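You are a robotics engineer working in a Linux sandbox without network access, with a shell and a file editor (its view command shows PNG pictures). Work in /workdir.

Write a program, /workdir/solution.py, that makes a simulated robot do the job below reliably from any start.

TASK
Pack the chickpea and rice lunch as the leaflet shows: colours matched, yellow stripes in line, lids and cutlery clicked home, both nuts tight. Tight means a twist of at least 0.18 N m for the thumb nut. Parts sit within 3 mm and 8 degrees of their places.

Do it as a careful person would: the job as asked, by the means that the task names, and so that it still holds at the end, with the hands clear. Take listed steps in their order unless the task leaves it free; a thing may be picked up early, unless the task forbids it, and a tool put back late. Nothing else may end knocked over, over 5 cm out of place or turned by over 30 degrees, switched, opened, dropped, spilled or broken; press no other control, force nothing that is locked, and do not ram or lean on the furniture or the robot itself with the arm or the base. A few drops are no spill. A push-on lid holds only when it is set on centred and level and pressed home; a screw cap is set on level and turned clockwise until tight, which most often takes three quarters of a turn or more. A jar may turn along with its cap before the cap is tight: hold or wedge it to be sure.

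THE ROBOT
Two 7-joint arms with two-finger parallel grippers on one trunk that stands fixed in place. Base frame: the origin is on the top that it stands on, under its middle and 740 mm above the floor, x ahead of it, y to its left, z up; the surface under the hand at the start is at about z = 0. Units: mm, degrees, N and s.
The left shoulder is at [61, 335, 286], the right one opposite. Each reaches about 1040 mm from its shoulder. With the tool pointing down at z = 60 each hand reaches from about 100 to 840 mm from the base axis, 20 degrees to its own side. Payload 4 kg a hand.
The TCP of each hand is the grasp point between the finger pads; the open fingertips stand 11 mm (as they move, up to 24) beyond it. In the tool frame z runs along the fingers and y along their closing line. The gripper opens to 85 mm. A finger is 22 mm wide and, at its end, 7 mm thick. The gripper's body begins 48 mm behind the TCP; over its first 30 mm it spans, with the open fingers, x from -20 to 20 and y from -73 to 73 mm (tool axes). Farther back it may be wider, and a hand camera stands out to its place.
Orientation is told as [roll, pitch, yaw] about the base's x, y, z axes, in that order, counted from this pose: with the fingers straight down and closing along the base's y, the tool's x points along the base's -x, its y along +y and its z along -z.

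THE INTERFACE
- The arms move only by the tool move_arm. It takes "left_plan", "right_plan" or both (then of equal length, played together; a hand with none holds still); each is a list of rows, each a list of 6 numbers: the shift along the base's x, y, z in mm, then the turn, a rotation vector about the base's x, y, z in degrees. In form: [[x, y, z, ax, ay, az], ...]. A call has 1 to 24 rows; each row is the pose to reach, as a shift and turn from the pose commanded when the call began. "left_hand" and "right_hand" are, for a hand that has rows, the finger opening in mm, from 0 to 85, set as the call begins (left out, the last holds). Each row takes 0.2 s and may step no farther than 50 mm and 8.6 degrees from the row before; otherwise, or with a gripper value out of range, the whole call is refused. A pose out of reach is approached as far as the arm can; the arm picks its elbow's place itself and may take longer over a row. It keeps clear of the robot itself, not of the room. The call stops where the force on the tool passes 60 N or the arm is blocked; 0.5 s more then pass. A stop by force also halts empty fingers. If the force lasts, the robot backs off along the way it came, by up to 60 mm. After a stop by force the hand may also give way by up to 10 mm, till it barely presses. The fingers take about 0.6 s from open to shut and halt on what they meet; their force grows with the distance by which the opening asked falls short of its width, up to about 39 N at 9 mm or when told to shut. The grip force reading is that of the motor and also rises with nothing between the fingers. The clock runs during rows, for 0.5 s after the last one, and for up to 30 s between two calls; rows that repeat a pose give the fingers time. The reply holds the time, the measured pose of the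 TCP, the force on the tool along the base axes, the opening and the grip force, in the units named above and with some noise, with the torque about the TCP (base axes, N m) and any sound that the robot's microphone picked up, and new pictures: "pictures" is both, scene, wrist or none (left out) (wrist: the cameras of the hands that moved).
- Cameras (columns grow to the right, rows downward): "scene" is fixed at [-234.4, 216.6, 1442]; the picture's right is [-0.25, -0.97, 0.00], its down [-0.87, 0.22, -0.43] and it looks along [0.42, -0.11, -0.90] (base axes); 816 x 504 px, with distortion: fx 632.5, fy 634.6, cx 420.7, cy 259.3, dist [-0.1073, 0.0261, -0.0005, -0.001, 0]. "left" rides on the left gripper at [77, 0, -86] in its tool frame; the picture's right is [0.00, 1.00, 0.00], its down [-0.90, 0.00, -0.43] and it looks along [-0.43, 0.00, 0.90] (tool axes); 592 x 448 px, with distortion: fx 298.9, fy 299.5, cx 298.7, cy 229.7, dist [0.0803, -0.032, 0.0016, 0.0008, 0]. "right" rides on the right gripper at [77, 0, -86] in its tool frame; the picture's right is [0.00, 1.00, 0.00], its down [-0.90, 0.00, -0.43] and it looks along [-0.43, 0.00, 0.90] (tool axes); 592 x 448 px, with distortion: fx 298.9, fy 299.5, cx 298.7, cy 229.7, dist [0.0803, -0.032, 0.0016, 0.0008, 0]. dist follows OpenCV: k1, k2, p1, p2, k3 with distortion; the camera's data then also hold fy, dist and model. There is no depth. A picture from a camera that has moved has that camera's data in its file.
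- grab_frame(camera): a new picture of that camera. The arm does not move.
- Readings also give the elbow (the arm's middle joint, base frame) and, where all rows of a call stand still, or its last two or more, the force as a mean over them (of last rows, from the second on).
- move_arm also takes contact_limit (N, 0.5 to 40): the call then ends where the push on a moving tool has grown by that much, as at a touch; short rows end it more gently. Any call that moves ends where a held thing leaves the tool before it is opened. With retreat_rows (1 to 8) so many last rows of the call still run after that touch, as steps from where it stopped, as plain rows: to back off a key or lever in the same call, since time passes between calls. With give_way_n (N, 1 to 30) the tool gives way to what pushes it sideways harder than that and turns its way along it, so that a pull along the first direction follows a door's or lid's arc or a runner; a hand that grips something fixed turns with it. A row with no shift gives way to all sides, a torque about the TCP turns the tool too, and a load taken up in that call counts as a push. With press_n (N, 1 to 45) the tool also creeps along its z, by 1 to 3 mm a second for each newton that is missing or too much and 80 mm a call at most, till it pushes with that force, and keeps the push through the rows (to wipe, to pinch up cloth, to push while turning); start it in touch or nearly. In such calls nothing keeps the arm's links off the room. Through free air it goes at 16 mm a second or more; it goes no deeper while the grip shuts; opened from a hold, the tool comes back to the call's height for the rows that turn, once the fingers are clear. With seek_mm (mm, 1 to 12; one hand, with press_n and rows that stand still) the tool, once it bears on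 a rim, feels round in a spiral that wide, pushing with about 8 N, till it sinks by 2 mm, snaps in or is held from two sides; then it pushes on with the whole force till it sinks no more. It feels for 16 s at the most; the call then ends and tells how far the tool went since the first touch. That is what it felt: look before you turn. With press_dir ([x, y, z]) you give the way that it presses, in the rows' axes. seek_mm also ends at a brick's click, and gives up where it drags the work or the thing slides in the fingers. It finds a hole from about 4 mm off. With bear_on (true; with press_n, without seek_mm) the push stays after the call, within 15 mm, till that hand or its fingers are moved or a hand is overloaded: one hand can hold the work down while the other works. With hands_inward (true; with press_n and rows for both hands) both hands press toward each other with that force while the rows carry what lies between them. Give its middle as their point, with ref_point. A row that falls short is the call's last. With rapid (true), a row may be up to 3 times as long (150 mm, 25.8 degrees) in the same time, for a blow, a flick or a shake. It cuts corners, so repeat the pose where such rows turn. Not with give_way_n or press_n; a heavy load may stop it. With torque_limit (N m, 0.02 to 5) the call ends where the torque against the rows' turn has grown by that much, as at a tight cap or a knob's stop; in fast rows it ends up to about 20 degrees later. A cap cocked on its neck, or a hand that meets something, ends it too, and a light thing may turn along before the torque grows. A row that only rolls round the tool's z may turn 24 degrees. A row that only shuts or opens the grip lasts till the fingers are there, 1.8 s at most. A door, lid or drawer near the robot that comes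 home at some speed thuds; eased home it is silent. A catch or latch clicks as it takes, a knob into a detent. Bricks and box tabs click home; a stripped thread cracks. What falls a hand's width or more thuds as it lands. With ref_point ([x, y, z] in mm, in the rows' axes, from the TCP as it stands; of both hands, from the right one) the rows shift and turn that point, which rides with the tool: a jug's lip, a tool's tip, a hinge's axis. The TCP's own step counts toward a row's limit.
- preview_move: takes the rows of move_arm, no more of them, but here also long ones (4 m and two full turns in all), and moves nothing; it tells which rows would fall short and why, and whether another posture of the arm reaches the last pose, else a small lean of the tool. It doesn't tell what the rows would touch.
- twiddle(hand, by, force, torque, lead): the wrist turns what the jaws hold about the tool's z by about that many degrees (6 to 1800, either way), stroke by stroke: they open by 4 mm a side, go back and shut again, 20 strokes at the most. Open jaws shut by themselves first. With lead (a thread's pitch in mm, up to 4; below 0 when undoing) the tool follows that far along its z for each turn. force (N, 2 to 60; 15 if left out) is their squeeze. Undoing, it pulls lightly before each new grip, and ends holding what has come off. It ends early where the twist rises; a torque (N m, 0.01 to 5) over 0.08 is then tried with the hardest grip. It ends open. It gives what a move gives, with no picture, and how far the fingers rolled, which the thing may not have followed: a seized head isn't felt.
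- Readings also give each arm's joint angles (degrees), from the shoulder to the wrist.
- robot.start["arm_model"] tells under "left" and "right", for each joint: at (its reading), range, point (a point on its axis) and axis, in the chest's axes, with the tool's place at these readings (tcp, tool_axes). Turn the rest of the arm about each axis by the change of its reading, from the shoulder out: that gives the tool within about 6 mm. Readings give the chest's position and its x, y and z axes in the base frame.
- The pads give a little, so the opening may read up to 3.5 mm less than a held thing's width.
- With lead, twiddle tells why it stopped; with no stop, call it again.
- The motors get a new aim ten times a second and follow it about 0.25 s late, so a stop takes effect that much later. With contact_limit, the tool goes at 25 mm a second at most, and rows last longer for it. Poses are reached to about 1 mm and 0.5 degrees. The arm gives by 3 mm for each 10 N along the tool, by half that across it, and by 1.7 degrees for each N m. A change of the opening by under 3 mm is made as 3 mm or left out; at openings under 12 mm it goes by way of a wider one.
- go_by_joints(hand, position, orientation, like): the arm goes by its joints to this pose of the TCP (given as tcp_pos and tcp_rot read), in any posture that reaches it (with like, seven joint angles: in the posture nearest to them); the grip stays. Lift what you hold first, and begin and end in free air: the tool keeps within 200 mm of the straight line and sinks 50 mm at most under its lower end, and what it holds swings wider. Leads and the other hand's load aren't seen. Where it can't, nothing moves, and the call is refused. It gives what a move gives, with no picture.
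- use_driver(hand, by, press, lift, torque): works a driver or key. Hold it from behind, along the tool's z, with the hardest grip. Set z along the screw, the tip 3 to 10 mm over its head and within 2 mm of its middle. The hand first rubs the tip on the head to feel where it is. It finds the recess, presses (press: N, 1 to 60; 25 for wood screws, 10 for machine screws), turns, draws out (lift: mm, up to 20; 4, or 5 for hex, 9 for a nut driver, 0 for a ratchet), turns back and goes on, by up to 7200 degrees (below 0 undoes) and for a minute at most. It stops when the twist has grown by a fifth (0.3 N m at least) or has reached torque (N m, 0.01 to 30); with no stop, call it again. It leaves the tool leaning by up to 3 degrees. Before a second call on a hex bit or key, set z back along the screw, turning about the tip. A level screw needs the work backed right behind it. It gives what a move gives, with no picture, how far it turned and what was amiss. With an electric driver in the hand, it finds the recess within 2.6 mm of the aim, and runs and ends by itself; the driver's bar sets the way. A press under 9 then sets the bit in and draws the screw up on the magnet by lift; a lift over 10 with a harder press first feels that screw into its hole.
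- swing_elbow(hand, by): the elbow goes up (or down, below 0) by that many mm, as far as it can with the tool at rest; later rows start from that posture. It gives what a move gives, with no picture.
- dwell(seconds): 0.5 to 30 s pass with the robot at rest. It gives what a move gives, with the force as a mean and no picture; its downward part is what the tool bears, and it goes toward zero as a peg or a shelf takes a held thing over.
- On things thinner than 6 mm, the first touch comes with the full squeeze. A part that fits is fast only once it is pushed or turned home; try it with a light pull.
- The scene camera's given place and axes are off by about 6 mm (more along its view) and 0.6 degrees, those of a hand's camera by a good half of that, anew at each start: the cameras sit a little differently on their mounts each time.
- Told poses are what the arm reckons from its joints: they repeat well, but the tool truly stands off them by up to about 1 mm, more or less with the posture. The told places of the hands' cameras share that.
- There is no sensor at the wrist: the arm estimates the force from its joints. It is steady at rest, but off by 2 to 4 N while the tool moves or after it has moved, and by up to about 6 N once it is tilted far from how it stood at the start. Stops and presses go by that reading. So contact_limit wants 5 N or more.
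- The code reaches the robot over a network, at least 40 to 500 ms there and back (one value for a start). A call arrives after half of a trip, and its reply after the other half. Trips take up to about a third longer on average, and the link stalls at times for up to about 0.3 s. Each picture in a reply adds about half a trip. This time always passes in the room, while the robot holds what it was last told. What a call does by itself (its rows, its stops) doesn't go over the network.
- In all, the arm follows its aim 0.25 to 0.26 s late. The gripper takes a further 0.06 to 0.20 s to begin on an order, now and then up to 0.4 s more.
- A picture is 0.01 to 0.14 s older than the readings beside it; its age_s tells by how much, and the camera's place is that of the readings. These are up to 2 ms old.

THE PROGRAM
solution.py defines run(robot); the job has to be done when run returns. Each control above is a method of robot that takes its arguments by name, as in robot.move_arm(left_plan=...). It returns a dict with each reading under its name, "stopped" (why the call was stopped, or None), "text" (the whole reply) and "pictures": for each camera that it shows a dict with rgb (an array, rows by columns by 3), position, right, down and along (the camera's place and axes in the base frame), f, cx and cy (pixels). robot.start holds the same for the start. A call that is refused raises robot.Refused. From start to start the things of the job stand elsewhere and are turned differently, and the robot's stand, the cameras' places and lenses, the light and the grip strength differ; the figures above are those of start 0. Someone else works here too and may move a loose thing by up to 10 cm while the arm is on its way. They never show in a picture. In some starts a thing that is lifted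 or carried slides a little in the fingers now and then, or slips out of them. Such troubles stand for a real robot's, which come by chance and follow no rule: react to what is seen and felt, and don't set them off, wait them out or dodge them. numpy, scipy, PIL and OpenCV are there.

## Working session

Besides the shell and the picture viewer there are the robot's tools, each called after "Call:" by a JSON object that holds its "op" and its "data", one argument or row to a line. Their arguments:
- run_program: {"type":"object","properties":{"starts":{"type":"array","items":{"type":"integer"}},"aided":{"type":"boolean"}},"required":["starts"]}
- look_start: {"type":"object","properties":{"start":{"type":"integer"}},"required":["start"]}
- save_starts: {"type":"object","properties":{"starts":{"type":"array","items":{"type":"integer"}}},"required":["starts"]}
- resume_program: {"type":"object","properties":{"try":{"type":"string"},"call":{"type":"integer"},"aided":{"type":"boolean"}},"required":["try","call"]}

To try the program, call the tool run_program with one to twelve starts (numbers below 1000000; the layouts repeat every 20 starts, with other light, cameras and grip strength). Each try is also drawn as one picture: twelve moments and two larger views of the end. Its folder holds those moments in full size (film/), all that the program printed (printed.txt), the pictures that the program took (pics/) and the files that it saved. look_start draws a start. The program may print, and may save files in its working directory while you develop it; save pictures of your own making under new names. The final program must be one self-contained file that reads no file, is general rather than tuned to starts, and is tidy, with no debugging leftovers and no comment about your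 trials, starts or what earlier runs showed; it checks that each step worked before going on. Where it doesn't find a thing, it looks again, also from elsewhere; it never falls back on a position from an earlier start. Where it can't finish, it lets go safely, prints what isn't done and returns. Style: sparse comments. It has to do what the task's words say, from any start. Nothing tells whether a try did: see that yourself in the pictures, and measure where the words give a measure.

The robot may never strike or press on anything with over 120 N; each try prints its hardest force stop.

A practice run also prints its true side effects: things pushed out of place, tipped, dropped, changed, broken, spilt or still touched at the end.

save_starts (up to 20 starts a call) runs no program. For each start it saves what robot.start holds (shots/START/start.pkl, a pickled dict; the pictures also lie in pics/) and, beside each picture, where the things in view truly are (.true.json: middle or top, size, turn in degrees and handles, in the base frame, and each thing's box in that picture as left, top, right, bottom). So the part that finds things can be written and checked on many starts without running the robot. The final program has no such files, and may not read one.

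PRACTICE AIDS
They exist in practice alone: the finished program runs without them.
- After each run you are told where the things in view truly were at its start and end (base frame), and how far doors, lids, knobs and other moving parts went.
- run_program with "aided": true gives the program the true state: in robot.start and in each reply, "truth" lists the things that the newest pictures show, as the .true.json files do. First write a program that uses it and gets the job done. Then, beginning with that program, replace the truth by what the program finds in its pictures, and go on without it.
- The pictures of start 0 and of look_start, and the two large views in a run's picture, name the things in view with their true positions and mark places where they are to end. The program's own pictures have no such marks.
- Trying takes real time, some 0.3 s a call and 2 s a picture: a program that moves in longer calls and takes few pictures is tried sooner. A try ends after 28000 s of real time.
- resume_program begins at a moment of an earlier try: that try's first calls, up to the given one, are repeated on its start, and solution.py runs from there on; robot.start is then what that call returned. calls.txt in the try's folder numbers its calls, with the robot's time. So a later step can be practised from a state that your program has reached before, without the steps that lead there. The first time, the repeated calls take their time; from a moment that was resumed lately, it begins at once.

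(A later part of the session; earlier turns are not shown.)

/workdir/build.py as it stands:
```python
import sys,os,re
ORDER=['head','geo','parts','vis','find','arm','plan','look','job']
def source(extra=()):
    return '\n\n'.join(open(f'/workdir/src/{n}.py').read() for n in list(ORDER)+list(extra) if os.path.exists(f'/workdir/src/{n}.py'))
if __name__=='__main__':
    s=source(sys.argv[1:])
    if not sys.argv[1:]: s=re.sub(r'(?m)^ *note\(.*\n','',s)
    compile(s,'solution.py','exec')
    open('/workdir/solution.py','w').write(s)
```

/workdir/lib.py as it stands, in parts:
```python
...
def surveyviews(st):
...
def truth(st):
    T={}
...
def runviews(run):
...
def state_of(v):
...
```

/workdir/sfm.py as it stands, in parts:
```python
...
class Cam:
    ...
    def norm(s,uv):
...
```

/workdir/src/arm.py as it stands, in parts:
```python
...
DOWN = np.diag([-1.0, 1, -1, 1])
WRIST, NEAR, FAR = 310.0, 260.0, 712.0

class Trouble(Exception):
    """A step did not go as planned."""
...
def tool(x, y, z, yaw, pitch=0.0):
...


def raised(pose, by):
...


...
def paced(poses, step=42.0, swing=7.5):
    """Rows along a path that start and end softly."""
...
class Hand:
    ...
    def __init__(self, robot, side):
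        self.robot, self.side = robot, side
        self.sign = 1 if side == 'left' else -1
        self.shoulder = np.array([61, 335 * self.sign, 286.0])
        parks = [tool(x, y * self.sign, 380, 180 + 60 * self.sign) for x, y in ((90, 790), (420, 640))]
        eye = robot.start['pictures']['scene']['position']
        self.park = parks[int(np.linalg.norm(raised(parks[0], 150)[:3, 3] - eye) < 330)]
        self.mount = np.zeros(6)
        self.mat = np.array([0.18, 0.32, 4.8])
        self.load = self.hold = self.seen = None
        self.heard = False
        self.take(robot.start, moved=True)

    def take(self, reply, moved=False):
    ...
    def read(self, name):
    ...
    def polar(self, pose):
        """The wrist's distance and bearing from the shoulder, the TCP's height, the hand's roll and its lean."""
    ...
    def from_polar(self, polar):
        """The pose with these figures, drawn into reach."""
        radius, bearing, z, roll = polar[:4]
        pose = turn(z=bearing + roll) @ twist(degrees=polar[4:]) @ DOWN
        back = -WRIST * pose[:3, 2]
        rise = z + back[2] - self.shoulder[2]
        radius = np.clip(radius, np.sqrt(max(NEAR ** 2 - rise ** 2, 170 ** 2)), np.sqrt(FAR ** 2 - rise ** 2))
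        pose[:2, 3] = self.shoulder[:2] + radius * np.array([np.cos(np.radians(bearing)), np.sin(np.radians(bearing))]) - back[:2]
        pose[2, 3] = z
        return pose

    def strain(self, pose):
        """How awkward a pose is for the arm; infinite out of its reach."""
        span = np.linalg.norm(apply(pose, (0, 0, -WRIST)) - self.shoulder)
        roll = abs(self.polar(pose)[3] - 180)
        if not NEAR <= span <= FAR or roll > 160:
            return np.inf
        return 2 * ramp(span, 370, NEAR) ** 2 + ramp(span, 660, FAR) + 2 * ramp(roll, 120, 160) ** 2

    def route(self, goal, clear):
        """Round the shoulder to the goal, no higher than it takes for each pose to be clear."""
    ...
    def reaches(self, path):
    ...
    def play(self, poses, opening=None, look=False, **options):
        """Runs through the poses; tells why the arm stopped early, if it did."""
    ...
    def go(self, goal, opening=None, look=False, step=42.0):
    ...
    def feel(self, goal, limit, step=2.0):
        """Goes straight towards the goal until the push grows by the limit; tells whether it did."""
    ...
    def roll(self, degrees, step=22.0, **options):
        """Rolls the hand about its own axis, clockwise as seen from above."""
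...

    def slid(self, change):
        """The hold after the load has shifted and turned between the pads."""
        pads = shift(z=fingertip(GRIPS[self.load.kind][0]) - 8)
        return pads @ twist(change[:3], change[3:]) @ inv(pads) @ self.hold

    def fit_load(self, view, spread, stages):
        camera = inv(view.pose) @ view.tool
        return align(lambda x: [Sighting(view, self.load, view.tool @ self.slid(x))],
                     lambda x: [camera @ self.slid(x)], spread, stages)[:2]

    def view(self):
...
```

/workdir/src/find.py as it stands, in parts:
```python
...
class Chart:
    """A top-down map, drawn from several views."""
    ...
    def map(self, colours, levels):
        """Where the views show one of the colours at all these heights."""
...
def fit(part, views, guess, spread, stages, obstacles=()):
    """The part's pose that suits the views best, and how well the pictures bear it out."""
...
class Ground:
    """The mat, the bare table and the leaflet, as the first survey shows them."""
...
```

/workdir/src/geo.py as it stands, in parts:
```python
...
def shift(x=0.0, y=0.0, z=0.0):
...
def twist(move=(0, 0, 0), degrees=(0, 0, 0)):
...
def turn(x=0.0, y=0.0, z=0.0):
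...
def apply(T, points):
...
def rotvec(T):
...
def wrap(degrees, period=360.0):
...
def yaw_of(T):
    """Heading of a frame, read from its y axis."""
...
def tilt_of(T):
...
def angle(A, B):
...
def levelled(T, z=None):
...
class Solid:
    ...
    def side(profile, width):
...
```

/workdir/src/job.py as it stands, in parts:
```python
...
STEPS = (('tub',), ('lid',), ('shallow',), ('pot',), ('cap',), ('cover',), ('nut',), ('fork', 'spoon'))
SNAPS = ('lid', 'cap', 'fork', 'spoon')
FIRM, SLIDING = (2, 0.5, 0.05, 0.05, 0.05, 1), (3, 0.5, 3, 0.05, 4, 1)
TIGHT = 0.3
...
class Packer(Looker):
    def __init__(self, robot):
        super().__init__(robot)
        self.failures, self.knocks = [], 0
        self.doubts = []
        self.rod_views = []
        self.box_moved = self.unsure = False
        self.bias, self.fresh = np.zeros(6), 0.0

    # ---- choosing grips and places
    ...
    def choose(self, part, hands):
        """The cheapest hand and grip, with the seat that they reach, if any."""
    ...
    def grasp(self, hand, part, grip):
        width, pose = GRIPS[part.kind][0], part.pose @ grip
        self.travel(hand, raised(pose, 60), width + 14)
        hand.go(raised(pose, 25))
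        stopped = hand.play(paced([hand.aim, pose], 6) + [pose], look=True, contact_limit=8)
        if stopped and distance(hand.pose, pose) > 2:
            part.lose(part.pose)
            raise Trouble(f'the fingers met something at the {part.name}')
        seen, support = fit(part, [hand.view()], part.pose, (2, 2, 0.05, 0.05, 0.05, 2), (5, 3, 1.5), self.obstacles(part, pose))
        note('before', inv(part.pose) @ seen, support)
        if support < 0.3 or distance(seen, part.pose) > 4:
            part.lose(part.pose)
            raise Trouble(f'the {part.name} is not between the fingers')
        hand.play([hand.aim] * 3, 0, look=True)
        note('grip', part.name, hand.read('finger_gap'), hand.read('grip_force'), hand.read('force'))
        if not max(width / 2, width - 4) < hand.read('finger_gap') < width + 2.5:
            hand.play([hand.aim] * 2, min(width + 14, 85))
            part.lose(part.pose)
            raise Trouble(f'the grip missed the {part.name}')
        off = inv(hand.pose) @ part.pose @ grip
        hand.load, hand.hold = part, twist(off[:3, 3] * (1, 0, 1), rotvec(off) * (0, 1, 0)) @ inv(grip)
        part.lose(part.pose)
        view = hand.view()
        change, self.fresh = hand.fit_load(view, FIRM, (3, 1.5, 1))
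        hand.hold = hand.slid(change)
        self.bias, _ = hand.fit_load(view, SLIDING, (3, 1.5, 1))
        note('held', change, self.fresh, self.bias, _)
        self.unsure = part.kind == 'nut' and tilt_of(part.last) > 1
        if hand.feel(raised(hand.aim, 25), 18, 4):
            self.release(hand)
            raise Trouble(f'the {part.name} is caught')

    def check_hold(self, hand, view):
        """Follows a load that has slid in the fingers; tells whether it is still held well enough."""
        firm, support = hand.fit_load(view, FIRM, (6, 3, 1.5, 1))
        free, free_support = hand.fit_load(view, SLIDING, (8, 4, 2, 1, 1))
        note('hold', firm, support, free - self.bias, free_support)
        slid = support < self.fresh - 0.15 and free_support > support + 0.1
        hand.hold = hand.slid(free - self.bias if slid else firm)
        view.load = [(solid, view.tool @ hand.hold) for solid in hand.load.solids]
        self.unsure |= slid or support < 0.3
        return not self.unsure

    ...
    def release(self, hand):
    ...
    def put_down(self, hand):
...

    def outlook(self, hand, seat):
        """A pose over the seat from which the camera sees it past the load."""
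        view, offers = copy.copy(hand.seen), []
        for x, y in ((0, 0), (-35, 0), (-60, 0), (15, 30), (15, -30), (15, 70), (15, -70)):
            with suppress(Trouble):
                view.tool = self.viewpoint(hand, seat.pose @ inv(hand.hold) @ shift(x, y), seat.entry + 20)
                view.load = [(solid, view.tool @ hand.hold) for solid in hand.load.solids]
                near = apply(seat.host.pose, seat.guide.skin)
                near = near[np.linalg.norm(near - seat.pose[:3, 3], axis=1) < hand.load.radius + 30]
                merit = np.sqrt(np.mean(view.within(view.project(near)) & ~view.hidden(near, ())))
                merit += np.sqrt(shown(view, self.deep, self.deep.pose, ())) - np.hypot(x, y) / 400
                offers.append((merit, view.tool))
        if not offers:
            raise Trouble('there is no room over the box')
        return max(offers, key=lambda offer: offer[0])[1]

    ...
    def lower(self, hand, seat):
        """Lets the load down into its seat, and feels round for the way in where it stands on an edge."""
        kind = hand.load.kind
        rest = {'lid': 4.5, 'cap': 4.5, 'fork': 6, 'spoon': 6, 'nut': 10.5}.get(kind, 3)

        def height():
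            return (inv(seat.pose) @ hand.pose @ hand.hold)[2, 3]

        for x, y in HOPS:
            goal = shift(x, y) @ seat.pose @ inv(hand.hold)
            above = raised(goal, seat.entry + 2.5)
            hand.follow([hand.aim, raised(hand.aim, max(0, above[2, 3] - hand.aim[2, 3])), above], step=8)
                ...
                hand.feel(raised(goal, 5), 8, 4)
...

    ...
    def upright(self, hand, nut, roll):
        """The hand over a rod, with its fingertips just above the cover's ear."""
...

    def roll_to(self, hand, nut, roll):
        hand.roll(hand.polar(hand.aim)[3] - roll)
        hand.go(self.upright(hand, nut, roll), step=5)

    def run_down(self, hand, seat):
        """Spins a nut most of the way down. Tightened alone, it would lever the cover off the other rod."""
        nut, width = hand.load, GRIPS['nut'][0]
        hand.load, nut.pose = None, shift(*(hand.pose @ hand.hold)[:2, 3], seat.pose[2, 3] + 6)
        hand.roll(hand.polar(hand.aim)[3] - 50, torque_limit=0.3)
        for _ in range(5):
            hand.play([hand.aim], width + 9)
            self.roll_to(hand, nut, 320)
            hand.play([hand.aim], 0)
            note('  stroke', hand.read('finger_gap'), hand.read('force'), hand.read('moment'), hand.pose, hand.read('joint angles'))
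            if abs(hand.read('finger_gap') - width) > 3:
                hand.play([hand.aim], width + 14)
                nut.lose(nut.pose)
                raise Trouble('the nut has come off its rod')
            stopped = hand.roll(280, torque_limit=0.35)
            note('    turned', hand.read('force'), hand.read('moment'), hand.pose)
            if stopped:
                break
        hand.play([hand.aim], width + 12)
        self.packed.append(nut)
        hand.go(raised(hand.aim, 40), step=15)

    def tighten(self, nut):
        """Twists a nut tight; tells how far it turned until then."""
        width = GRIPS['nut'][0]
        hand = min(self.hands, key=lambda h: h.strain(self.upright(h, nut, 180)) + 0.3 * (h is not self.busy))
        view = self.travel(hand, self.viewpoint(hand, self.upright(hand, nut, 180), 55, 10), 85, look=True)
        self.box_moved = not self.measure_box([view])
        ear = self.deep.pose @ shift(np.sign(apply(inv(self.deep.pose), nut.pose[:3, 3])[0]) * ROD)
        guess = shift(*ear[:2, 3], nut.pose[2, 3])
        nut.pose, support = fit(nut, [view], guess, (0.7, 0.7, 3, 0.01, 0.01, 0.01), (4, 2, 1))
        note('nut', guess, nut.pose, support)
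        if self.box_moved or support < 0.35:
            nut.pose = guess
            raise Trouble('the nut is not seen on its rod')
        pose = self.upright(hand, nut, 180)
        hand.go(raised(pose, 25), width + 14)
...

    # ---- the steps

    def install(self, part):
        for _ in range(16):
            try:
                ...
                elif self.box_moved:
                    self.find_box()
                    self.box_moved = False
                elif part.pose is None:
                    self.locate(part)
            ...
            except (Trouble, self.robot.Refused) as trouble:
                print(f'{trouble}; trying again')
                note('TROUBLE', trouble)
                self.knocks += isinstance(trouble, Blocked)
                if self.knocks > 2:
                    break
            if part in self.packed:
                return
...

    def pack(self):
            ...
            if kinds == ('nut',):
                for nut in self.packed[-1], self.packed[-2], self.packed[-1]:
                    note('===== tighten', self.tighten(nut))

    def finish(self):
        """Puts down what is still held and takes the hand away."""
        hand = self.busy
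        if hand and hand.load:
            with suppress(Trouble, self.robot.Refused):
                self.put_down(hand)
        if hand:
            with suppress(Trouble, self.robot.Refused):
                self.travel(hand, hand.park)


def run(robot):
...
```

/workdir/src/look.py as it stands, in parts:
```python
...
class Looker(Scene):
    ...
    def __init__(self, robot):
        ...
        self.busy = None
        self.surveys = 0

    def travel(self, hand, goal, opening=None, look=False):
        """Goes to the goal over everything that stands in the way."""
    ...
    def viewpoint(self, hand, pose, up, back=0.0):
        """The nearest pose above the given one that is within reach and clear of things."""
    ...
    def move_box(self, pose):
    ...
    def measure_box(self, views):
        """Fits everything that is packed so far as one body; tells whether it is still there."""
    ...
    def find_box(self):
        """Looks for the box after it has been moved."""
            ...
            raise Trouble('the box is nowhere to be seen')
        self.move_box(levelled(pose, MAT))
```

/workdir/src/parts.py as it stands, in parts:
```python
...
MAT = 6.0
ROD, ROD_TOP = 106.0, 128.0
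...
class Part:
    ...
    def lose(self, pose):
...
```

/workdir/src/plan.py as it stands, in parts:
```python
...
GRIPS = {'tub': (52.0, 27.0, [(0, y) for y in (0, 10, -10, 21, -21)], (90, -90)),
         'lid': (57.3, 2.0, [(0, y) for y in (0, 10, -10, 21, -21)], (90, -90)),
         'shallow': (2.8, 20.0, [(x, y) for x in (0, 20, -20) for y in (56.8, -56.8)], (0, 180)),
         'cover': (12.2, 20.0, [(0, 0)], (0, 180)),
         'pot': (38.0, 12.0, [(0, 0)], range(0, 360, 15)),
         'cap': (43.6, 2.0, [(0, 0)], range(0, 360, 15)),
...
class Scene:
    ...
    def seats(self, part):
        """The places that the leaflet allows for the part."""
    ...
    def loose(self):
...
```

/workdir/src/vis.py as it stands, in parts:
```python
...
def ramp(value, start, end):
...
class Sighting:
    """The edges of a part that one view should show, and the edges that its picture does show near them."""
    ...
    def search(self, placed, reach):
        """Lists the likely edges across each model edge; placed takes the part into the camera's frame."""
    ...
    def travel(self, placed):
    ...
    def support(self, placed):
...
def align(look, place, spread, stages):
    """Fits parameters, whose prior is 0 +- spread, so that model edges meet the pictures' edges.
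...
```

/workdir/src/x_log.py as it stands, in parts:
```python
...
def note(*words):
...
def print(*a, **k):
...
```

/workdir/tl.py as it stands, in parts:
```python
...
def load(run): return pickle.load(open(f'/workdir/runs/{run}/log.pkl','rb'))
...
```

View /workdir/v/a.png

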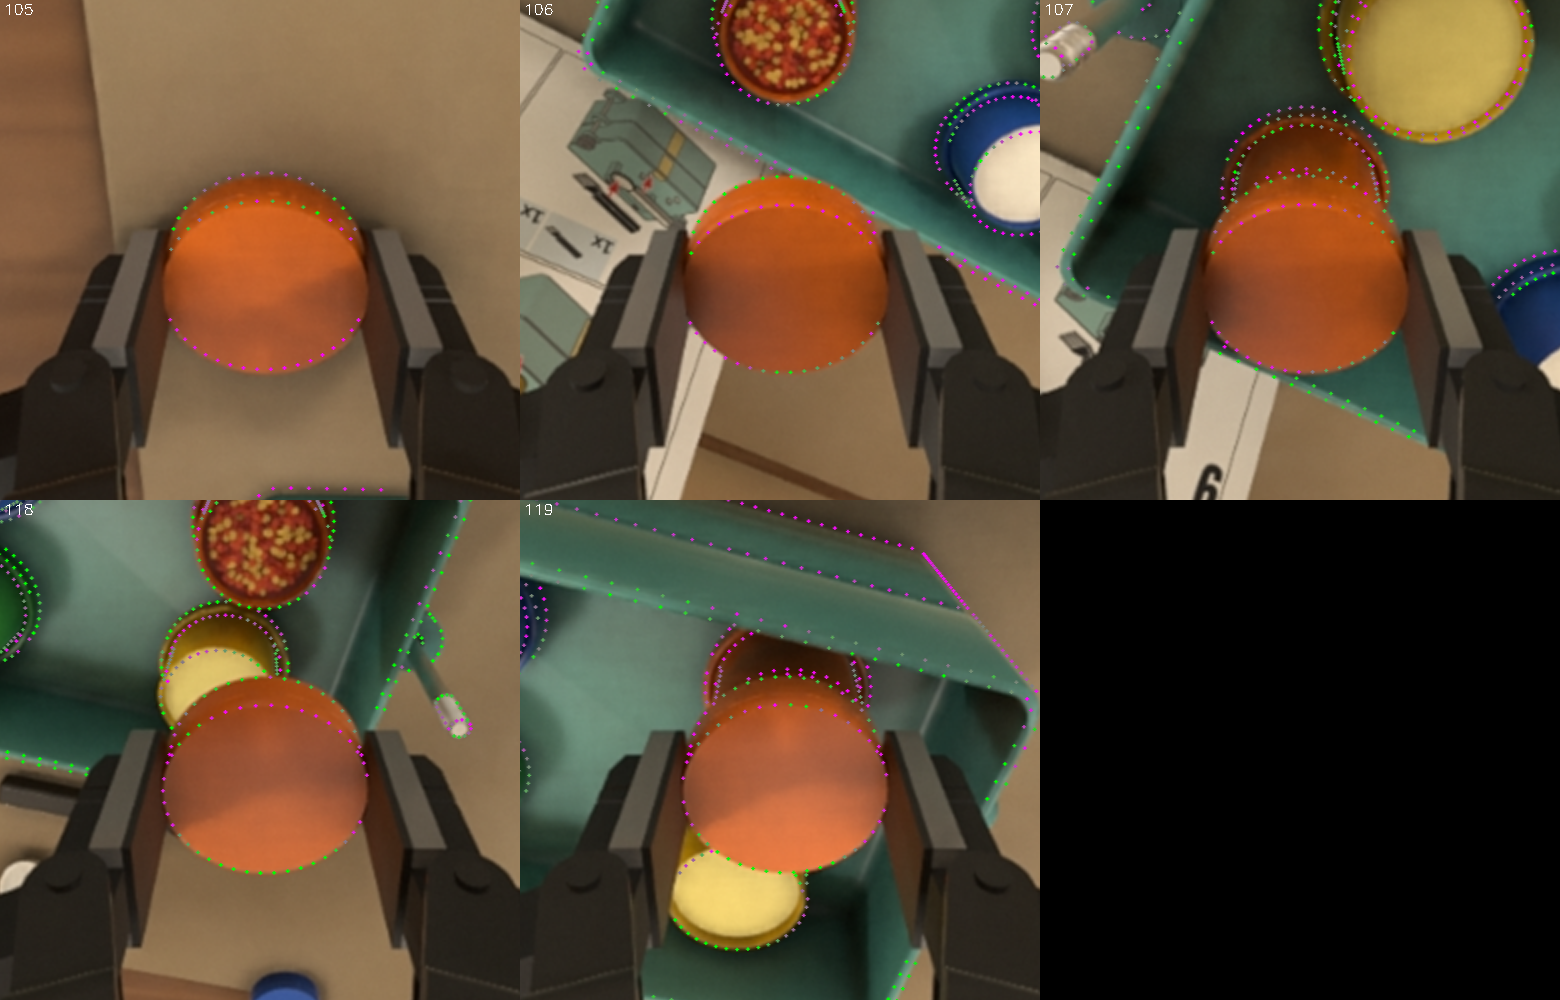

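```bash
cd /workdir && cat lib.py | sed -n 1,200p | cut -c1-220; cat src/find.py | sed -n 1,200p | grep -n "def \|^[A-Z]" 
```

```text
import build,os
def note(*a): pass
for _n in build.ORDER:
    _f=f'/workdir/src/{_n}.py'
    if os.path.exists(_f): exec(compile(open(_f).read(),_f,'exec'))
from tl import load,sheet
import pickle,time
np.set_printoptions(precision=2,suppress=True,linewidth=170)
def oldviews(L):
    M={'left':np.zeros(6),'right':np.zeros(6)}; out=[]
    for t,c,r in L:
        if t=='truth': continue
        p=r['pictures'][c]; A=np.stack([p['right'],p['down'],p['along']],1)@CAMERA[:3,:3].T
        v=View(p,p['position']-A@CAMERA[:3,3],85,M[c],(.18,.32,4.8)); v.tag=t; v.side=c; out.append(v)
    return out,M
def draw(view,items,S=3,box=None,pad=25,hand=False):
    im=cv2.resize(view.rgb.astype(np.uint8),None,fx=S,fy=S,interpolation=cv2.INTER_CUBIC); U=[]
    for part,pose,obs in items:
        s=Sighting(view,part,pose,obs)
        if not s.expected: continue
        pl=inv(view.pose)@pose; s.search(pl,3); sup=s.support(pl); U.append(s.start)
        for u,k in zip(s.start,sup): cv2.circle(im,tuple(np.round(((u+.5)*S-.5)*8).astype(int)),10,(255*(1-k),255*k,255*(1-k)),-1,cv2.LINE_AA,3)
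    if hand:
        for s in gripper(view.gap)[:-3]:
            u=view.project(apply(view.tool,s.skin(3))); cv2.polylines(im,[cv2.convexHull(np.round((u+.5)*S).astype(np.int32))],True,(0,255,255),1)
    if box is None and U and not hand:
        U=np.vstack(U); lo=np.maximum(U.min(0)-pad,0); hi=U.max(0)+pad; box=[*lo,*hi]
    if box is not None:
        b=(np.array(box)*S).astype(int); im=im[b[1]:b[3],b[0]:b[2]]
    return im
def fitsize(im,w,h):
    s=min(w/im.shape[1],h/im.shape[0]); return cv2.resize(im,None,fx=s,fy=s,interpolation=cv2.INTER_AREA if s<1 else cv2.INTER_CUBIC)
import json,glob
def surveyviews(st):
    if os.path.exists(f'/workdir/runs/006_start{st}'):
        M={'left':np.zeros(6),'right':np.zeros(6)}; V=[]
        for s,p,tcp,gap in pickle.load(open(f'/workdir/runs/006_start{st}/survey.pkl','rb')):
            v=View(p,tcp,gap,M[s],(.18,.32,4.8)); v.side=s; V.append(v)
        return V,M
    V,M=oldviews(load(f'004_start{st}')); return [v for v in V if v.tag=='survey'],M
TN={'deep lunch tier':'deep','shallow lunch tier':'shallow','lunch box cover':'cover','rice tub':'white tub','chickpea tub':'red tub','rice tub lid':'white lid','chickpea tub lid':'red lid','cilantro pot':'green pot','le
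def truth(st):
    T={}
    for f in glob.glob(f'/workdir/shots/{st%20}/pics/*.true.json'):
        for t in json.load(open(f))['things']: T[TN.get(t['name'],t['name'])]=t
    return T
def runviews(run):
    out=[]
    for d in pickle.load(open(f'/workdir/runs/{run}/views.pkl','rb')):
        v=View(dict(d['pic'],rgb=cv2.imdecode(d['pic']['rgb'],1)),d['tcp'],d['gap'],d['mount'],d['mat']); v.d=d; v.side=d['side']; out.append(v)
    return out
def state_of(v):
    K=kit(); packed=[]
    for p,(n,pose,pk) in zip(K,v.d['parts']):
        p.pose=pose
        if pk: packed.append(p)
    load=next((p for p in K if p.name==v.d['load'] and p.pose is None),None)
    return K,packed,load
def overlay(v,S=2,box=None):
    K,packed,load=state_of(v); items=[]; obs=[]
    if load: items.append((load,v.tool@v.d['hold'],[])); obs=[(s,v.tool@v.d['hold']) for s in load.solids]
    if packed[0].pose is not None: items.append((Assembly(packed),packed[0].pose,obs))
    items+=[(p,p.pose,obs) for p in K if p not in packed and p.pose is not None and distance(p.pose,v.tool)<200]
    return draw(v,items,S,box or [0,0,592,448])
3:CELL = 2.0
4:TABLE = (90.0, 720.0, -480.0, 780.0)
5:FLAT = (8, 8, 0.05, 0.03, 0.03, 8)
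6:FREE = (8, 8, 4, 8, 8, 8)
12:    def __init__(self, views, bounds=TABLE):
17:    def layer(self, z):
28:    def map(self, colours, levels):
38:    def cells(self, points):
42:    def footprint(self, part, pose, grow=0.0):
50:    def candidates(self, part, taken, level=MAT, count=4):
74:def fit(part, views, guess, spread, stages, obstacles=()):
79:    def pose(x):
87:def shown(view, part, pose, obstacles):
93:def best_views(views, part, pose, obstacles, count=3):
101:def marks(part, views, pose):
111:def search(chart, wanted, known, taken, levels=(MAT,)):
140:    def __init__(self, chart):
158:    def level(self, points):
```

```bash
cd /workdir && cat > th.py <<'E'
from lib import *
import sys
class H(Hand):
    def __init__(s): pass
for run in sys.argv[1:]:
    V=runviews(run); log=open(f'runs/{run}/log.txt').read().split('\n')
    tag={}
    for l in log:
        if l.startswith('  view'): cur=int(l.split()[1])
        if l.startswith(('held','hold')): tag[cur]=l[:4]
    h=H(); rows=[]
    for i in sorted(tag):
        v=V[i]; K,packed,load=state_of(v)
        if tag[i]=='held':
            h.load,h.hold=load,v.d['hold']; c,fresh=h.fit_load(v,FIRM,(3,1.5,1)); h.hold=h.slid(c); ref=i; continue
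        cam=inv(v.pose)@v.tool
        s=Sighting(v,h.load,v.tool@h.hold); s.search(cam@h.hold,3); s0=s.support(cam@h.hold).mean()
        best=[]
        for dz in (0,-3,3,6):
            keep=h.hold; h.hold=h.slid(np.array([0,0,dz,0,0,0.])); x,sup=h.fit_load(v,SLIDING,(4,2,1,1)); new=h.slid(x); h.hold=keep
            best.append((sup,np.sqrt(np.mean(s.travel(cam@new)**2)),x+[0,0,dz,0,0,0]))
        sup,mv,x=max(best,key=lambda b:b[0])
        if mv>1.2 or sup-s0>0.2: print(run,i,h.load.name,'fresh %.2f s0 %.2f best %.2f moved %.1f px'%(fresh,s0,sup,mv),x[[0,2,4,5]])
E
python3 th.py 017_start21 017_start23 017_start24 017_start25 016_start0 016_start4 016_start9
```

```text
017_start21 28 red tub fresh 0.63 s0 0.44 best 0.61 moved 1.3 px [-1.15  1.82 -0.57  0.05]
017_start21 39 red tub fresh 0.62 s0 0.43 best 0.75 moved 2.2 px [ 0.73  0.35 -2.53 -0.07]
017_start21 40 red tub fresh 0.62 s0 0.48 best 0.76 moved 2.1 px [ 0.37  0.16 -2.42 -0.05]
017_start21 46 white lid fresh 0.85 s0 0.73 best 0.96 moved 1.0 px [ 0.64 -0.6  -0.19  0.01]
017_start21 53 red lid fresh 0.93 s0 0.79 best 0.81 moved 1.3 px [ 0.77  0.15 -0.54 -0.  ]
017_start21 83 green pot fresh 0.55 s0 0.14 best 0.66 moved 6.6 px [0.01 5.34 1.04 0.04]
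017_start21 84 green pot fresh 0.55 s0 0.12 best 0.64 moved 6.6 px [-0.26  5.68  1.49 -0.02]
017_start21 85 green pot fresh 0.55 s0 0.14 best 0.74 moved 6.4 px [-0.02  5.41  1.56 -0.03]
017_start21 86 green pot fresh 0.55 s0 0.14 best 0.63 moved 6.5 px [-0.18  5.61  1.47 -0.07]
017_start21 87 green pot fresh 0.55 s0 0.17 best 0.76 moved 6.4 px [-0.37  5.66  1.46 -0.03]
017_start21 107 orange cap fresh 0.58 s0 0.39 best 0.62 moved 1.4 px [ 1.1  -0.95 -2.29 -0.03]
017_start21 119 orange cap fresh 0.67 s0 0.49 best 0.49 moved 1.3 px [ 0.73  0.48 -3.02  0.07]
017_start21 139 blue cap fresh 0.86 s0 0.30 best 0.78 moved 2.3 px [ 0.41 -2.55  1.   -0.02]
017_start21 170 nut fresh 0.79 s0 0.11 best 0.88 moved 3.4 px [ 0.7  -3.62  0.28 -0.01]
017_start21 177 nut fresh 0.39 s0 0.42 best 0.68 moved 1.1 px [-3.56  5.03 -1.48 -0.05]
017_start21 178 nut fresh 0.39 s0 0.43 best 0.69 moved 1.1 px [-3.56  5.   -1.45 -0.05]
017_start23 28 red tub fresh 0.64 s0 0.60 best 0.77 moved 2.4 px [ 0.47 -2.22  0.27  0.06]
017_start23 29 red tub fresh 0.64 s0 0.59 best 0.82 moved 2.7 px [ 0.44 -2.49 -0.22  0.11]
017_start23 93 orange cap fresh 0.81 s0 0.30 best 0.37 moved 2.8 px [ 1.66  0.35 -5.99 -0.  ]
017_start23 99 orange cap fresh 0.70 s0 0.53 best 0.64 moved 1.4 px [ 0.62 -0.04 -3.19 -0.  ]
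017_start24 43 red lid fresh 0.94 s0 0.79 best 0.79 moved 1.7 px [ 0.93  0.36 -0.65  0.07]
017_start24 44 red lid fresh 0.94 s0 0.83 best 0.80 moved 1.8 px [ 1.19  0.02 -0.67  0.02]
017_start24 86 blue cap fresh 0.51 s0 0.50 best 0.81 moved 1.2 px [-0.82  1.03  2.91 -0.03]
017_start24 87 blue cap fresh 0.51 s0 0.46 best 0.76 moved 1.1 px [-0.31  0.67  3.   -0.  ]
017_start24 108 yellow cap fresh 0.80 s0 0.56 best 0.69 moved 1.2 px [ 1.27 -0.95 -2.35 -0.01]
017_start25 21 white tub fresh 0.58 s0 0.42 best 0.68 moved 2.0 px [-1.13  1.72  0.53  0.3 ]
017_start25 22 white tub fresh 0.58 s0 0.39 best 0.65 moved 1.9 px [-0.16  0.73  1.06  0.24]
017_start25 48 red lid fresh 0.91 s0 0.76 best 0.81 moved 1.5 px [ 0.86  0.11 -0.61  0.1 ]
017_start25 61 shallow fresh 0.60 s0 0.23 best 0.69 moved 6.6 px [-0.18  5.2  -0.01  0.08]
016_start0 69 nut fresh 0.74 s0 0.21 best 0.80 moved 3.1 px [-0.66  3.76 -2.17  0.05]
016_start0 70 nut fresh 0.74 s0 0.21 best 0.76 moved 3.0 px [-0.33  3.13 -1.56  0.04]
016_start4 48 nut fresh 0.65 s0 0.40 best 0.62 moved 2.9 px [  1.27   0.83 -10.34  -0.02]
```

```bash
cd /workdir && python3 - <<'E'
import re
def sub(f,a,b,n=1):
    s=open(f).read(); assert s.count(a)>=1,(f,a); open(f,'w').write(s.replace(a,b) if n==0 else s.replace(a,b,n))
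A='src/arm.py'
sub(A,"WRIST, NEAR, FAR = 310.0, 260.0, 712.0","WRIST, NEAR, FAR, APART = 310.0, 260.0, 712.0, 178.0")
sub(A,"        self.load = self.hold = self.seen = None\n","        self.load = self.hold = self.seen = None\n        self.other = 'right' if side == 'left' else 'left'\n")
sub(A,"""        pose[:2, 3] = self.shoulder[:2] + radius * np.array([np.cos(np.radians(bearing)), np.sin(np.radians(bearing))]) - back[:2]
        pose[2, 3] = z
        return pose
""","""        out = np.array([np.cos(np.radians(bearing)), np.sin(np.radians(bearing))])
        pose[:3, 3] = *(self.shoulder[:2] + radius * out - back[:2]), z
        while radius > 400 and self.berth(pose) < APART:
            radius, pose[:2, 3] = radius - 4, pose[:2, 3] - 4 * out
        return pose

    def berth(self, pose):
        \"\"\"The wrist's distance from the other upper arm when that is parked.\"\"\"
        upper = np.array([0.16, -0.34 * self.sign, 0.93])
        out = apply(pose, (0, 0, -WRIST)) - self.shoulder * (1, -1, 1)
        return np.linalg.norm(out - max(out @ upper, 0) * upper)

    def wound(self):
        \"\"\"The hand's roll, counted on past a full turn.\"\"\"
        rough = 180 - self.read('joint angles')[6]
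        return rough + wrap(self.polar(self.aim)[3] - rough)
""")
sub(A,"""        if not NEAR <= span <= FAR or roll > 160:
            return np.inf
        return 2 * ramp(span, 370, NEAR) ** 2 + ramp(span, 660, FAR) + 2 * ramp(roll, 120, 160) ** 2""",
"""        berth = self.berth(pose)
        if not NEAR <= span <= FAR or roll > 160 or berth < APART:
            return np.inf
        return (2 * ramp(span, 370, NEAR) ** 2 + ramp(span, 660, FAR) + 2 * ramp(roll, 120, 160) ** 2
                + 2 * ramp(berth, APART + 40, APART))""")
sub(A,"        self.other = 'right' if side == 'left' else 'left'\n","")
sub(A,"""    def fit_load(self, view, spread, stages):
        camera = inv(view.pose) @ view.tool
        return align(lambda x: [Sighting(view, self.load, view.tool @ self.slid(x))],
                     lambda x: [camera @ self.slid(x)], spread, stages)[:2]
""","""    def fit_load(self, view, spread, stages, sunk=0):
        \"\"\"The hold that suits the view best, and its support.\"\"\"
        camera = inv(view.pose) @ view.tool
        change, support, _ = align(lambda x: [Sighting(view, self.load, view.tool @ self.slid(x, sunk))],
                                   lambda x: [camera @ self.slid(x, sunk)], spread, stages)
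        return self.slid(change, sunk), support
""")
sub(A,"def slid(self, change):","def slid(self, change, sunk):")
sub(A,"return pads @ twist(change[:3], change[3:]) @ inv(pads) @ self.hold","return shift(z=sunk) @ pads @ twist(change[:3], change[3:]) @ inv(pads) @ self.hold")
J='src/job.py'
sub(J,"FIRM, SLIDING = (2, 0.5, 0.05, 0.05, 0.05, 1), (3, 0.5, 3, 0.05, 4, 1)","FIXED, FIRM, SLIDING = [0.01] * 6, (2, 0.5, 0.05, 0.05, 0.05, 1), (3, 0.5, 3, 0.05, 4, 1)")
sub(J,"        self.bias, self.fresh = np.zeros(6), 0.0\n","")
sub(J,"""        self.travel(hand, raised(pose, 60), width + 14)
""","""        self.travel(hand, raised(pose, 60), width + 14)
        away = hand.route(tool(*self.deep.pose[:2, 3], 250, 0), lambda at: at[2, 3] > 150)
        if not hand.reaches([hand.aim, pose]) or not hand.reaches(away[:4]):
            raise Trouble(f'the {hand.side} arm cannot lift the {part.name} like this')
""")
sub(J,"""        view = hand.view()
        change, self.fresh = hand.fit_load(view, FIRM, (3, 1.5, 1))
        hand.hold = hand.slid(change)
        self.bias, _ = hand.fit_load(view, SLIDING, (3, 1.5, 1))
        note('held', change, self.fresh, self.bias, _)
""","""        hand.hold, support = hand.fit_load(hand.view(), FIRM, (3, 1.5, 1))
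        note('held', (hand.hold @ grip)[:3, 3], support)
""")
a=open(J).read(); i=a.index("        firm, support = hand.fit_load(view, FIRM, (6"); j=a.index("        view.load = [(solid, view.tool @ hand.hold) for solid in hand.load.solids]\n        self.unsure")
a=a[:i]+"""        _, still = hand.fit_load(view, FIXED, (1,))
        firm, support = hand.fit_load(view, FIRM, (2, 1, 1))
        free, best = max((hand.fit_load(view, SLIDING, (4, 2, 1, 1), sunk) for sunk in (0, -3, 3, 7)), key=lambda f: f[1])
        note('hold', still, firm[:3, 3] - hand.hold[:3, 3], support, free[:3, 3] - hand.hold[:3, 3], angle(free, hand.hold), best)
        slid = still < 0.5 * best or still < 0.15
        hand.hold = free if slid else firm if support > still + 0.08 else hand.hold
"""+a[j:]
a=a.replace("self.unsure |= slid or support < 0.3","self.unsure |= slid").replace("'nut': 10.5}","'nut': 8}")
i=a.index("    def roll_to(self"); j=a.index("    # ---- the steps")
a=a[:i]+'''    def roll_to(self, hand, nut, roll):
        hand.roll(hand.wound() - roll)
        hand.go(self.upright(hand, nut, roll), step=5)

    def run_down(self, hand, seat):
        """Spins a nut most of the way down. Tightened alone, it would lever the cover off the other rod."""
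        nut, width = hand.load, GRIPS['nut'][0]
        hand.load, nut.pose = None, shift(*(hand.pose @ hand.hold)[:2, 3], seat.pose[2, 3] + 2)
        left = 4.5 * 360
        for _ in range(12):
            start = hand.wound()
            hand.roll(np.clip(start - 75, 5, left), torque_limit=0.5)
            left -= start - hand.wound()
            note('    turned', left, hand.read('force'), hand.read('moment'), hand.pose, hand.read('joint angles'))
            hand.play([hand.aim], width + 9)
            if left < 20:
                break
            self.roll_to(hand, nut, 285)
            hand.play([hand.aim], 0)
            if abs(hand.read('finger_gap') - width) > 3.5:
                hand.play([hand.aim], width + 14)
                hand.go(raised(hand.aim, 40), step=15)
                nut.lose(nut.pose)
                raise Trouble('the nut has come off its rod')
        self.packed.append(nut)
        hand.go(raised(hand.aim, 40), width + 12, step=15)

    def tighten(self, nut):
        """Twists a nut tight; tells how far the fingers rolled until then."""
        width = GRIPS['nut'][0]
        if self.box_moved:
            self.find_box()
        hand = min(self.hands, key=lambda h: h.strain(self.upright(h, nut, 180)) + 0.3 * (h is not self.busy))
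        view = self.travel(hand, self.viewpoint(hand, self.upright(hand, nut, 240), 55, 10), 85, look=True)
        self.box_moved = not self.measure_box([view])
        ear = self.deep.pose @ shift(np.sign(apply(inv(self.deep.pose), nut.pose[:3, 3])[0]) * ROD)
        guess = shift(*ear[:2, 3], nut.pose[2, 3])
        nut.pose, support = fit(nut, [view], guess, (0.7, 0.7, 3, 0.01, 0.01, 0.01), (4, 2, 1))
        note('nut', guess, nut.pose, support)
        if self.box_moved or support < 0.35:
            nut.pose = guess
            raise Trouble('the nut is not seen on its rod')
        pose = self.upright(hand, nut, 240)
        hand.go(raised(pose, 25), width + 14)
        stopped, turned = hand.play(paced([hand.aim, pose], 6), contact_limit=8), 0.0
        while not stopped and turned < 8 * 360:
            self.roll_to(hand, nut, 240)
            hand.take(self.robot.twiddle(hand=hand.side, by=180, torque=TIGHT, lead=1.0), moved=True)
            stopped, turned = hand.reply['stopped'], turned + max(hand.reply['fingers rolled'], 1)
            note('  twiddle', hand.reply['fingers rolled'], hand.reply['strokes'], stopped, hand.pose, hand.wound(), hand.read('joint angles'), hand.read('moment'))
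        hand.play([hand.aim], width + 14)
        hand.go(raised(hand.aim, 40), step=15)
        hand.roll(hand.wound() - 180)
        if 'torque asked' not in (stopped or ''):
            raise Trouble('the nut did not get tight')
        return turned

    def tighten_both(self):
        """Tightens the nuts in turn until one is found still tight after the other."""
        nuts, tight = self.packed[:-3:-1], 0
        for k in range(8):
            try:
                turned = self.tighten(nuts[k % 2])
                note('===== tighten', turned)
                tight += 1
                if tight > 2 and turned < 60:
                    return
            except (Trouble, self.robot.Refused) as trouble:
                self.report(trouble)
                tight = 0
        if tight < 2:
            self.doubts.append('the nuts are not both tight')

'''+a[j:]
a=a.replace("""                print(f'{trouble}; trying again')
                note('TROUBLE', trouble)
                self.knocks += isinstance(trouble, Blocked)
                if self.knocks > 2:
                    break
""","""                self.report(trouble)
""")
a=a.replace("""    def install(self, part):
""","""    def report(self, trouble):
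        note('TROUBLE', trouble)
        self.knocks += isinstance(trouble, Blocked)
        if self.knocks > 3:
            raise trouble
        print(f'{trouble}; trying again')

    def install(self, part):
""")
a=a.replace("""                    self.find_box()
                    self.box_moved = False
""","""                    self.find_box()
""")
a=a.replace("""                for nut in self.packed[-1], self.packed[-2], self.packed[-1]:
                    note('===== tighten', self.tighten(nut))
""","""                self.tighten_both()
""")
a=a.replace("""        hand = self.busy
        if hand and hand.load:
            with suppress(Trouble, self.robot.Refused):
                self.put_down(hand)
        if hand:
            with suppress(Trouble, self.robot.Refused):
                self.travel(hand, hand.park)
""","""        hand = self.busy
        for way in (self.put_down, self.set_back, self.release):
            if hand and hand.load:
                with suppress(Trouble, self.robot.Refused):
                    way(hand)
        if hand:
            with suppress(Trouble, self.robot.Refused):
                self.travel(hand, hand.park)
""")
a=a.replace("""    def outlook(self, hand, seat):""","""    def set_back(self, hand):
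        hand.feel(raised(hand.aim, -5 - (hand.pose @ hand.hold)[2, 3]), 6, 4)
        self.release(hand)

    def outlook(self, hand, seat):""")
a=a.replace("        self.box_moved = self.unsure = False\n","        self.unsure = False\n")
open(J,'w').write(a)
L='src/look.py'
sub(L,"        self.surveys = 0\n","        self.surveys = 0\n        self.box_moved = False\n")
sub(L,"        self.move_box(levelled(pose, MAT))\n","        self.move_box(levelled(pose, MAT))\n        self.box_moved = False\n")
open('src/x_nut.py','w').write('''_pack = Packer.pack
def _p(self):
    _pack(self)
    nuts = [p for p in self.packed if p.kind == 'nut']
    global TIGHT
    nut = nuts[0]
    hand = min(self.hands, key=lambda h: h.strain(self.upright(h, nut, 180)))
    pose = self.upright(hand, nut, 180)
    self.travel(hand, raised(pose, 60), 41); hand.go(raised(pose, 25)); hand.play(paced([hand.aim, pose], 6), contact_limit=8)
    for d in (2, 2, 2, -2, -2, -2, -2):
        hand.roll(d); note('  free', d, yaw_of(hand.aim), yaw_of(hand.pose), hand.read('moment'))
    hand.play([hand.aim], 0); note('shut', hand.read('moment'), hand.read('finger_gap'))
    for d in [-0.5] * 6 + [-2] * 6 + [-10] * 3:
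        hand.roll(d); note('  step', d, yaw_of(hand.aim), yaw_of(hand.pose), hand.read('moment'), hand.read('force'), hand.read('finger_gap'))
    for d in [5] * 4 + [2] * 20:
        hand.roll(d); note('  step', d, yaw_of(hand.aim), yaw_of(hand.pose), hand.read('moment'), hand.read('force'), hand.read('finger_gap'))
    hand.play([hand.aim], 41); hand.go(raised(hand.aim, 40))
    for TIGHT in (0.4, 0.55, 0.8):
        try: note('===== harder', TIGHT, self.tighten(nuts[1]))
        except Trouble as t: note('TROUBLE', t)
    self.measure_box([self.travel(hand, self.viewpoint(hand, self.upright(hand, nut, 180), 90, 10), 85, look=True)])
Packer.pack = _p
''')
E
grep -n "def wrap" -A3 src/geo.py; cat t7.py | head -30; ls v/found*.pkl | wc -l
```

```text
27:def wrap(degrees, period=360.0):
28-    return (degrees + period / 2) % period - period / 2
29-
30-
from lib import *
exec(open('src/x_mech.py').read())
import sys
class R: 
    start=pickle.load(open('shots/0/start.pkl','rb'))
for st in map(int,sys.argv[1:]):
    V,M=surveyviews(st); J=Packer(R); J.ground=Ground(Chart(V)); t0=time.time()
    for p,(n,pose) in zip(J.parts,pickle.load(open(f'v/found{st}.pkl','rb'))): p.pose=pose if tilt_of(pose)>5 else levelled(pose,MAT if pose[2,3]>1 else 0)
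    out=[]
    for name in ['white tub', 'red tub', 'white lid', 'red lid', 'shallow'] + [f'{c} {k}' for k in ('pot', 'cap') for c in RINGS] + ['cover', 'nut', 'nut', 'fork', 'spoon']:
        part=J.named(name); seat,e=seat_of(J,part)
        cost,hand,grip,place=J.plans(part,seat,J.hands,40)
        if cost>1.5: out.append(f"{name}:{cost:.1f}"+(f"{hand.side[0]}{180-tilt_of(grip):.0f}" if hand else f"{np.round(part.pose[:2,3])}"))
        part.pose=seat; J.packed.append(part)
    print(st,f'{time.time()-t0:.0f}s',' '.join(out))
20
```

```bash
cd /workdir && cat > t7.py <<'E'
from lib import *
import sys
from multiprocessing import Pool
class R: 
    start=pickle.load(open('shots/0/start.pkl','rb'))
def one(st):
    V,M=surveyviews(st); J=Packer(R); J.ground=Ground(Chart(V)); J.fixtures+=J.ground.leaflet; t0=time.time()
    for p,(n,pose) in zip(J.parts,pickle.load(open(f'v/found{st}.pkl','rb'))): p.pose=pose if tilt_of(pose)>5 else levelled(pose,MAT if pose[2,3]>1 else 0)
    out=[]
    for kinds in STEPS:
        while parts:=[p for p in J.loose() if p.kind in kinds]:
            (cost,hand,grip,seat),part=min(((J.choose(p,J.hands),p) for p in parts),key=lambda c:c[0][0])
            if cost>2.5: out.append(f"{part.name}:{cost:.1f}"+(f"{hand.side[0]}{180-tilt_of(grip):.0f}" if hand else "")+f"{np.round(part.pose[:2,3]).astype(int)}")
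            J.busy=hand; part.pose=(seat or J.seats(part)[0]).pose; J.packed.append(part)
    return f"{st} {time.time()-t0:.0f}s "+' '.join(out)
if __name__=='__main__':
    for r in Pool(4).imap(one,list(map(int,sys.argv[1:])) or range(20)): print(r,flush=True)
E
nproc; OMP_NUM_THREADS=1 timeout 560 python3 t7.py
```

```text
2
0 41s red lid:2.6r10[219 318] yellow cap:3.0l20[ 181 -230] blue cap:4.1l30[ 283 -392] nut:9.1r10[499 -80] nut:11.1r10[183 233]
1 34s red tub:4.5l10[237 466] white lid:3.0r0[195  83] red lid:4.4l20[305 370] nut:11.2r30[184 277] spoon:5.2r30[207 178]
2 43s red tub:6.0l20[199 457] red lid:2.5r0[244 270] white lid:5.6l30[191 356] blue cap:3.3l30[ 198 -277] green cap:4.0l20[ 178 -201] nut:9.4l10[564 241]
3 38s red tub:6.5r20[182 370] white lid:2.6r0[304 283] red lid:3.9l0[303 371] yellow cap:3.0l20[ 186 -273] nut:8.4r0[182 105] fork:2.6l0[320 161]
4 32s red tub:2.6l0[356 462] red lid:3.6r10[331 330] white lid:6.5l30[190 310] nut:9.3l10[563 229] spoon:5.1r30[216 161]
5 29s red tub:3.0l10[274 490] white lid:2.8r0[311 280] red lid:4.4l10[311 368] orange pot:2.7r10[186 217] blue pot:3.6l20[ 183 -240] nut:16.6l40[192 350] spoon:2.7r0[186  21]
6 38s red tub:3.6l0[253 518] white lid:4.4l10[251 345] red lid:5.7l10[252 432] green pot:2.9l10[ 159 -252] spoon:5.1r30[198 201]
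7 29s red tub:2.9l10[313 429] white lid:2.9l0[347 316] red lid:6.9l30[182 392] nut:10.5r10[183 220] spoon:5.1l30[256 141]
8 34s red tub:3.0l0[332 474] red lid:5.7l30[181 448] white lid:6.6r20[175 207] nut:9.2l10[563 285] fork:2.7l10[356 142] spoon:5.1l30[256 175]
9 50s red tub:4.7r20[178 299] red lid:4.4l10[246 476] nut:9.1l10[373  95]
10 27s red tub:5.9l20[199 468] red lid:2.6l0[349 432] white lid:3.8l0[304 334] nut:11.1r20[180 311]
11 27s white tub:2.8l10[201 539] red tub:3.9l10[255 414] red lid:3.3r0[256 327] green cap:3.2l20[ 141 -304] spoon:4.3r20[133 200]
12 28s red tub:2.5r10[175 218] white lid:3.0l10[279 495] red lid:3.7r20[267 388] nut:11.2r30[194 432] spoon:2.8l10[212  97]
13 30s red tub:3.7l0[311 455] white lid:3.9r20[183 224] red lid:4.3l20[310 369] spoon:3.2r0[186  54]
14 25s white tub:2.5l10[236 562] red tub:3.1l0[306 461] red lid:3.7l0[305 375] white lid:4.8r30[188 251] green cap:3.0l20[ 192 -263] nut:14.3r40[186 346] spoon:5.1r30[254 248]
15 43s white tub:2.6l0[358 444] orange pot:4.3r20[ 196 -391] orange cap:3.4l20[ 190 -184] yellow cap:4.7l20[ 178 -261] spoon:5.3r30[322  19]
16 37s red tub:12.2l30[190 415] red lid:2.9r0[308 328] yellow cap:3.0l20[ 237 -339] nut:2.8l0[575 176] nut:9.2r10[216 258]
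17 32s red tub:3.0l0[289 472] white lid:3.3l10[293 297] red lid:4.0l10[290 385] nut:11.0r30[177 395] spoon:2.8r0[187 184]
18 35s red tub:3.4l0[301 458] white lid:3.0r0[321 288] red lid:3.0r20[176 335] spoon:5.1r30[251 139]
19 19s red tub:5.3l20[174 504] white lid:4.1r0[303 192] red lid:5.5r10[180 190] blue pot:3.4l20[ 184 -163] green cap:5.1l30[ 177 -388] nut:2.5l0[356 331] fork:4.4r10[245 325]
```

```bash
cd /workdir && python3 build.py x_log x_nut
python3 - <<'E'
import sys; sys.path.insert(0,'/workdir')
from lib import *
for st in range(20):
    F=pickle.load(open(f'/workdir/v/found{st}.pkl','rb')); T=truth(st)
    print(st,[(n,np.round(p[:3,3]).astype(int).tolist(),round(yaw_of(p)),np.round(rotvec(turn(z=-yaw_of(p))@p)[:2]).tolist()) for n,p in F if n in('spoon','fork')])
E
```

```text
0 [('spoon', [211, -4, 7], 165, [8.0, -1.0]), ('fork', [351, 258, 3], 92, [0.0, 2.0])]
1 [('spoon', [207, 178, 8], 7, [11.0, -1.0]), ('fork', [315, 138, 11], -90, [6.0, 1.0])]
2 [('spoon', [221, 189, 6], -168, [-17.0, 1.0]), ('fork', [380, 247, 7], -81, [2.0, 1.0])]
3 [('spoon', [258, 161, 4], 90, [-1.0, -0.0]), ('fork', [320, 161, 4], -90, [6.0, 1.0])]
4 [('spoon', [216, 161, 8], -31, [6.0, -1.0]), ('fork', [311, 132, 12], -90, [12.0, 2.0])]
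5 [('spoon', [186, 21, 5], -38, [-2.0, -7.0]), ('fork', [322, 136, 11], -90, [6.0, 1.0])]
6 [('spoon', [198, 201, 7], -90, [2.0, -1.0]), ('fork', [260, 200, 8], -91, [6.0, 2.0])]
7 [('spoon', [256, 141, 4], -90, [2.0, -1.0]), ('fork', [345, 137, 5], 75, [5.0, 1.0])]
8 [('spoon', [256, 175, 4], -90, [-0.0, -2.0]), ('fork', [356, 142, 2], -72, [-1.0, 2.0])]
9 [('spoon', [247, 102, 8], 78, [-1.0, -2.0]), ('fork', [311, 135, 7], -90, [8.0, 0.0])]
10 [('spoon', [218, 196, 7], 34, [8.0, -5.0]), ('fork', [314, 189, 9], -90, [5.0, 2.0])]
11 [('spoon', [133, 200, 3], -103, [9.0, 2.0]), ('fork', [141, -37, 6], 148, [-2.0, 1.0])]
12 [('spoon', [212, 97, 10], 5, [7.0, -3.0]), ('fork', [317, 137, 11], -90, [7.0, 1.0])]
13 [('spoon', [186, 54, 2], -91, [-6.0, -4.0]), ('fork', [323, 182, 5], -17, [-6.0, 1.0])]
14 [('spoon', [254, 248, 7], -91, [0.0, -2.0]), ('fork', [316, 143, 8], -91, [10.0, 1.0])]
15 [('spoon', [322, 19, 12], 173, [2.0, -7.0]), ('fork', [576, 259, 12], -96, [-2.0, 0.0])]
16 [('spoon', [309, -106, 6], -125, [1.0, -1.0]), ('fork', [190, -60, 6], -108, [-2.0, 2.0])]
17 [('spoon', [187, 184, 5], -144, [-9.0, -4.0]), ('fork', [331, 125, 7], 101, [-9.0, 1.0])]
18 [('spoon', [251, 139, 6], -90, [2.0, -2.0]), ('fork', [312, 139, 6], -91, [7.0, 1.0])]
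19 [('spoon', [209, 58, 1], 19, [-1.0, -3.0]), ('fork', [245, 325, 0], 11, [-3.0, 0.0])]
```

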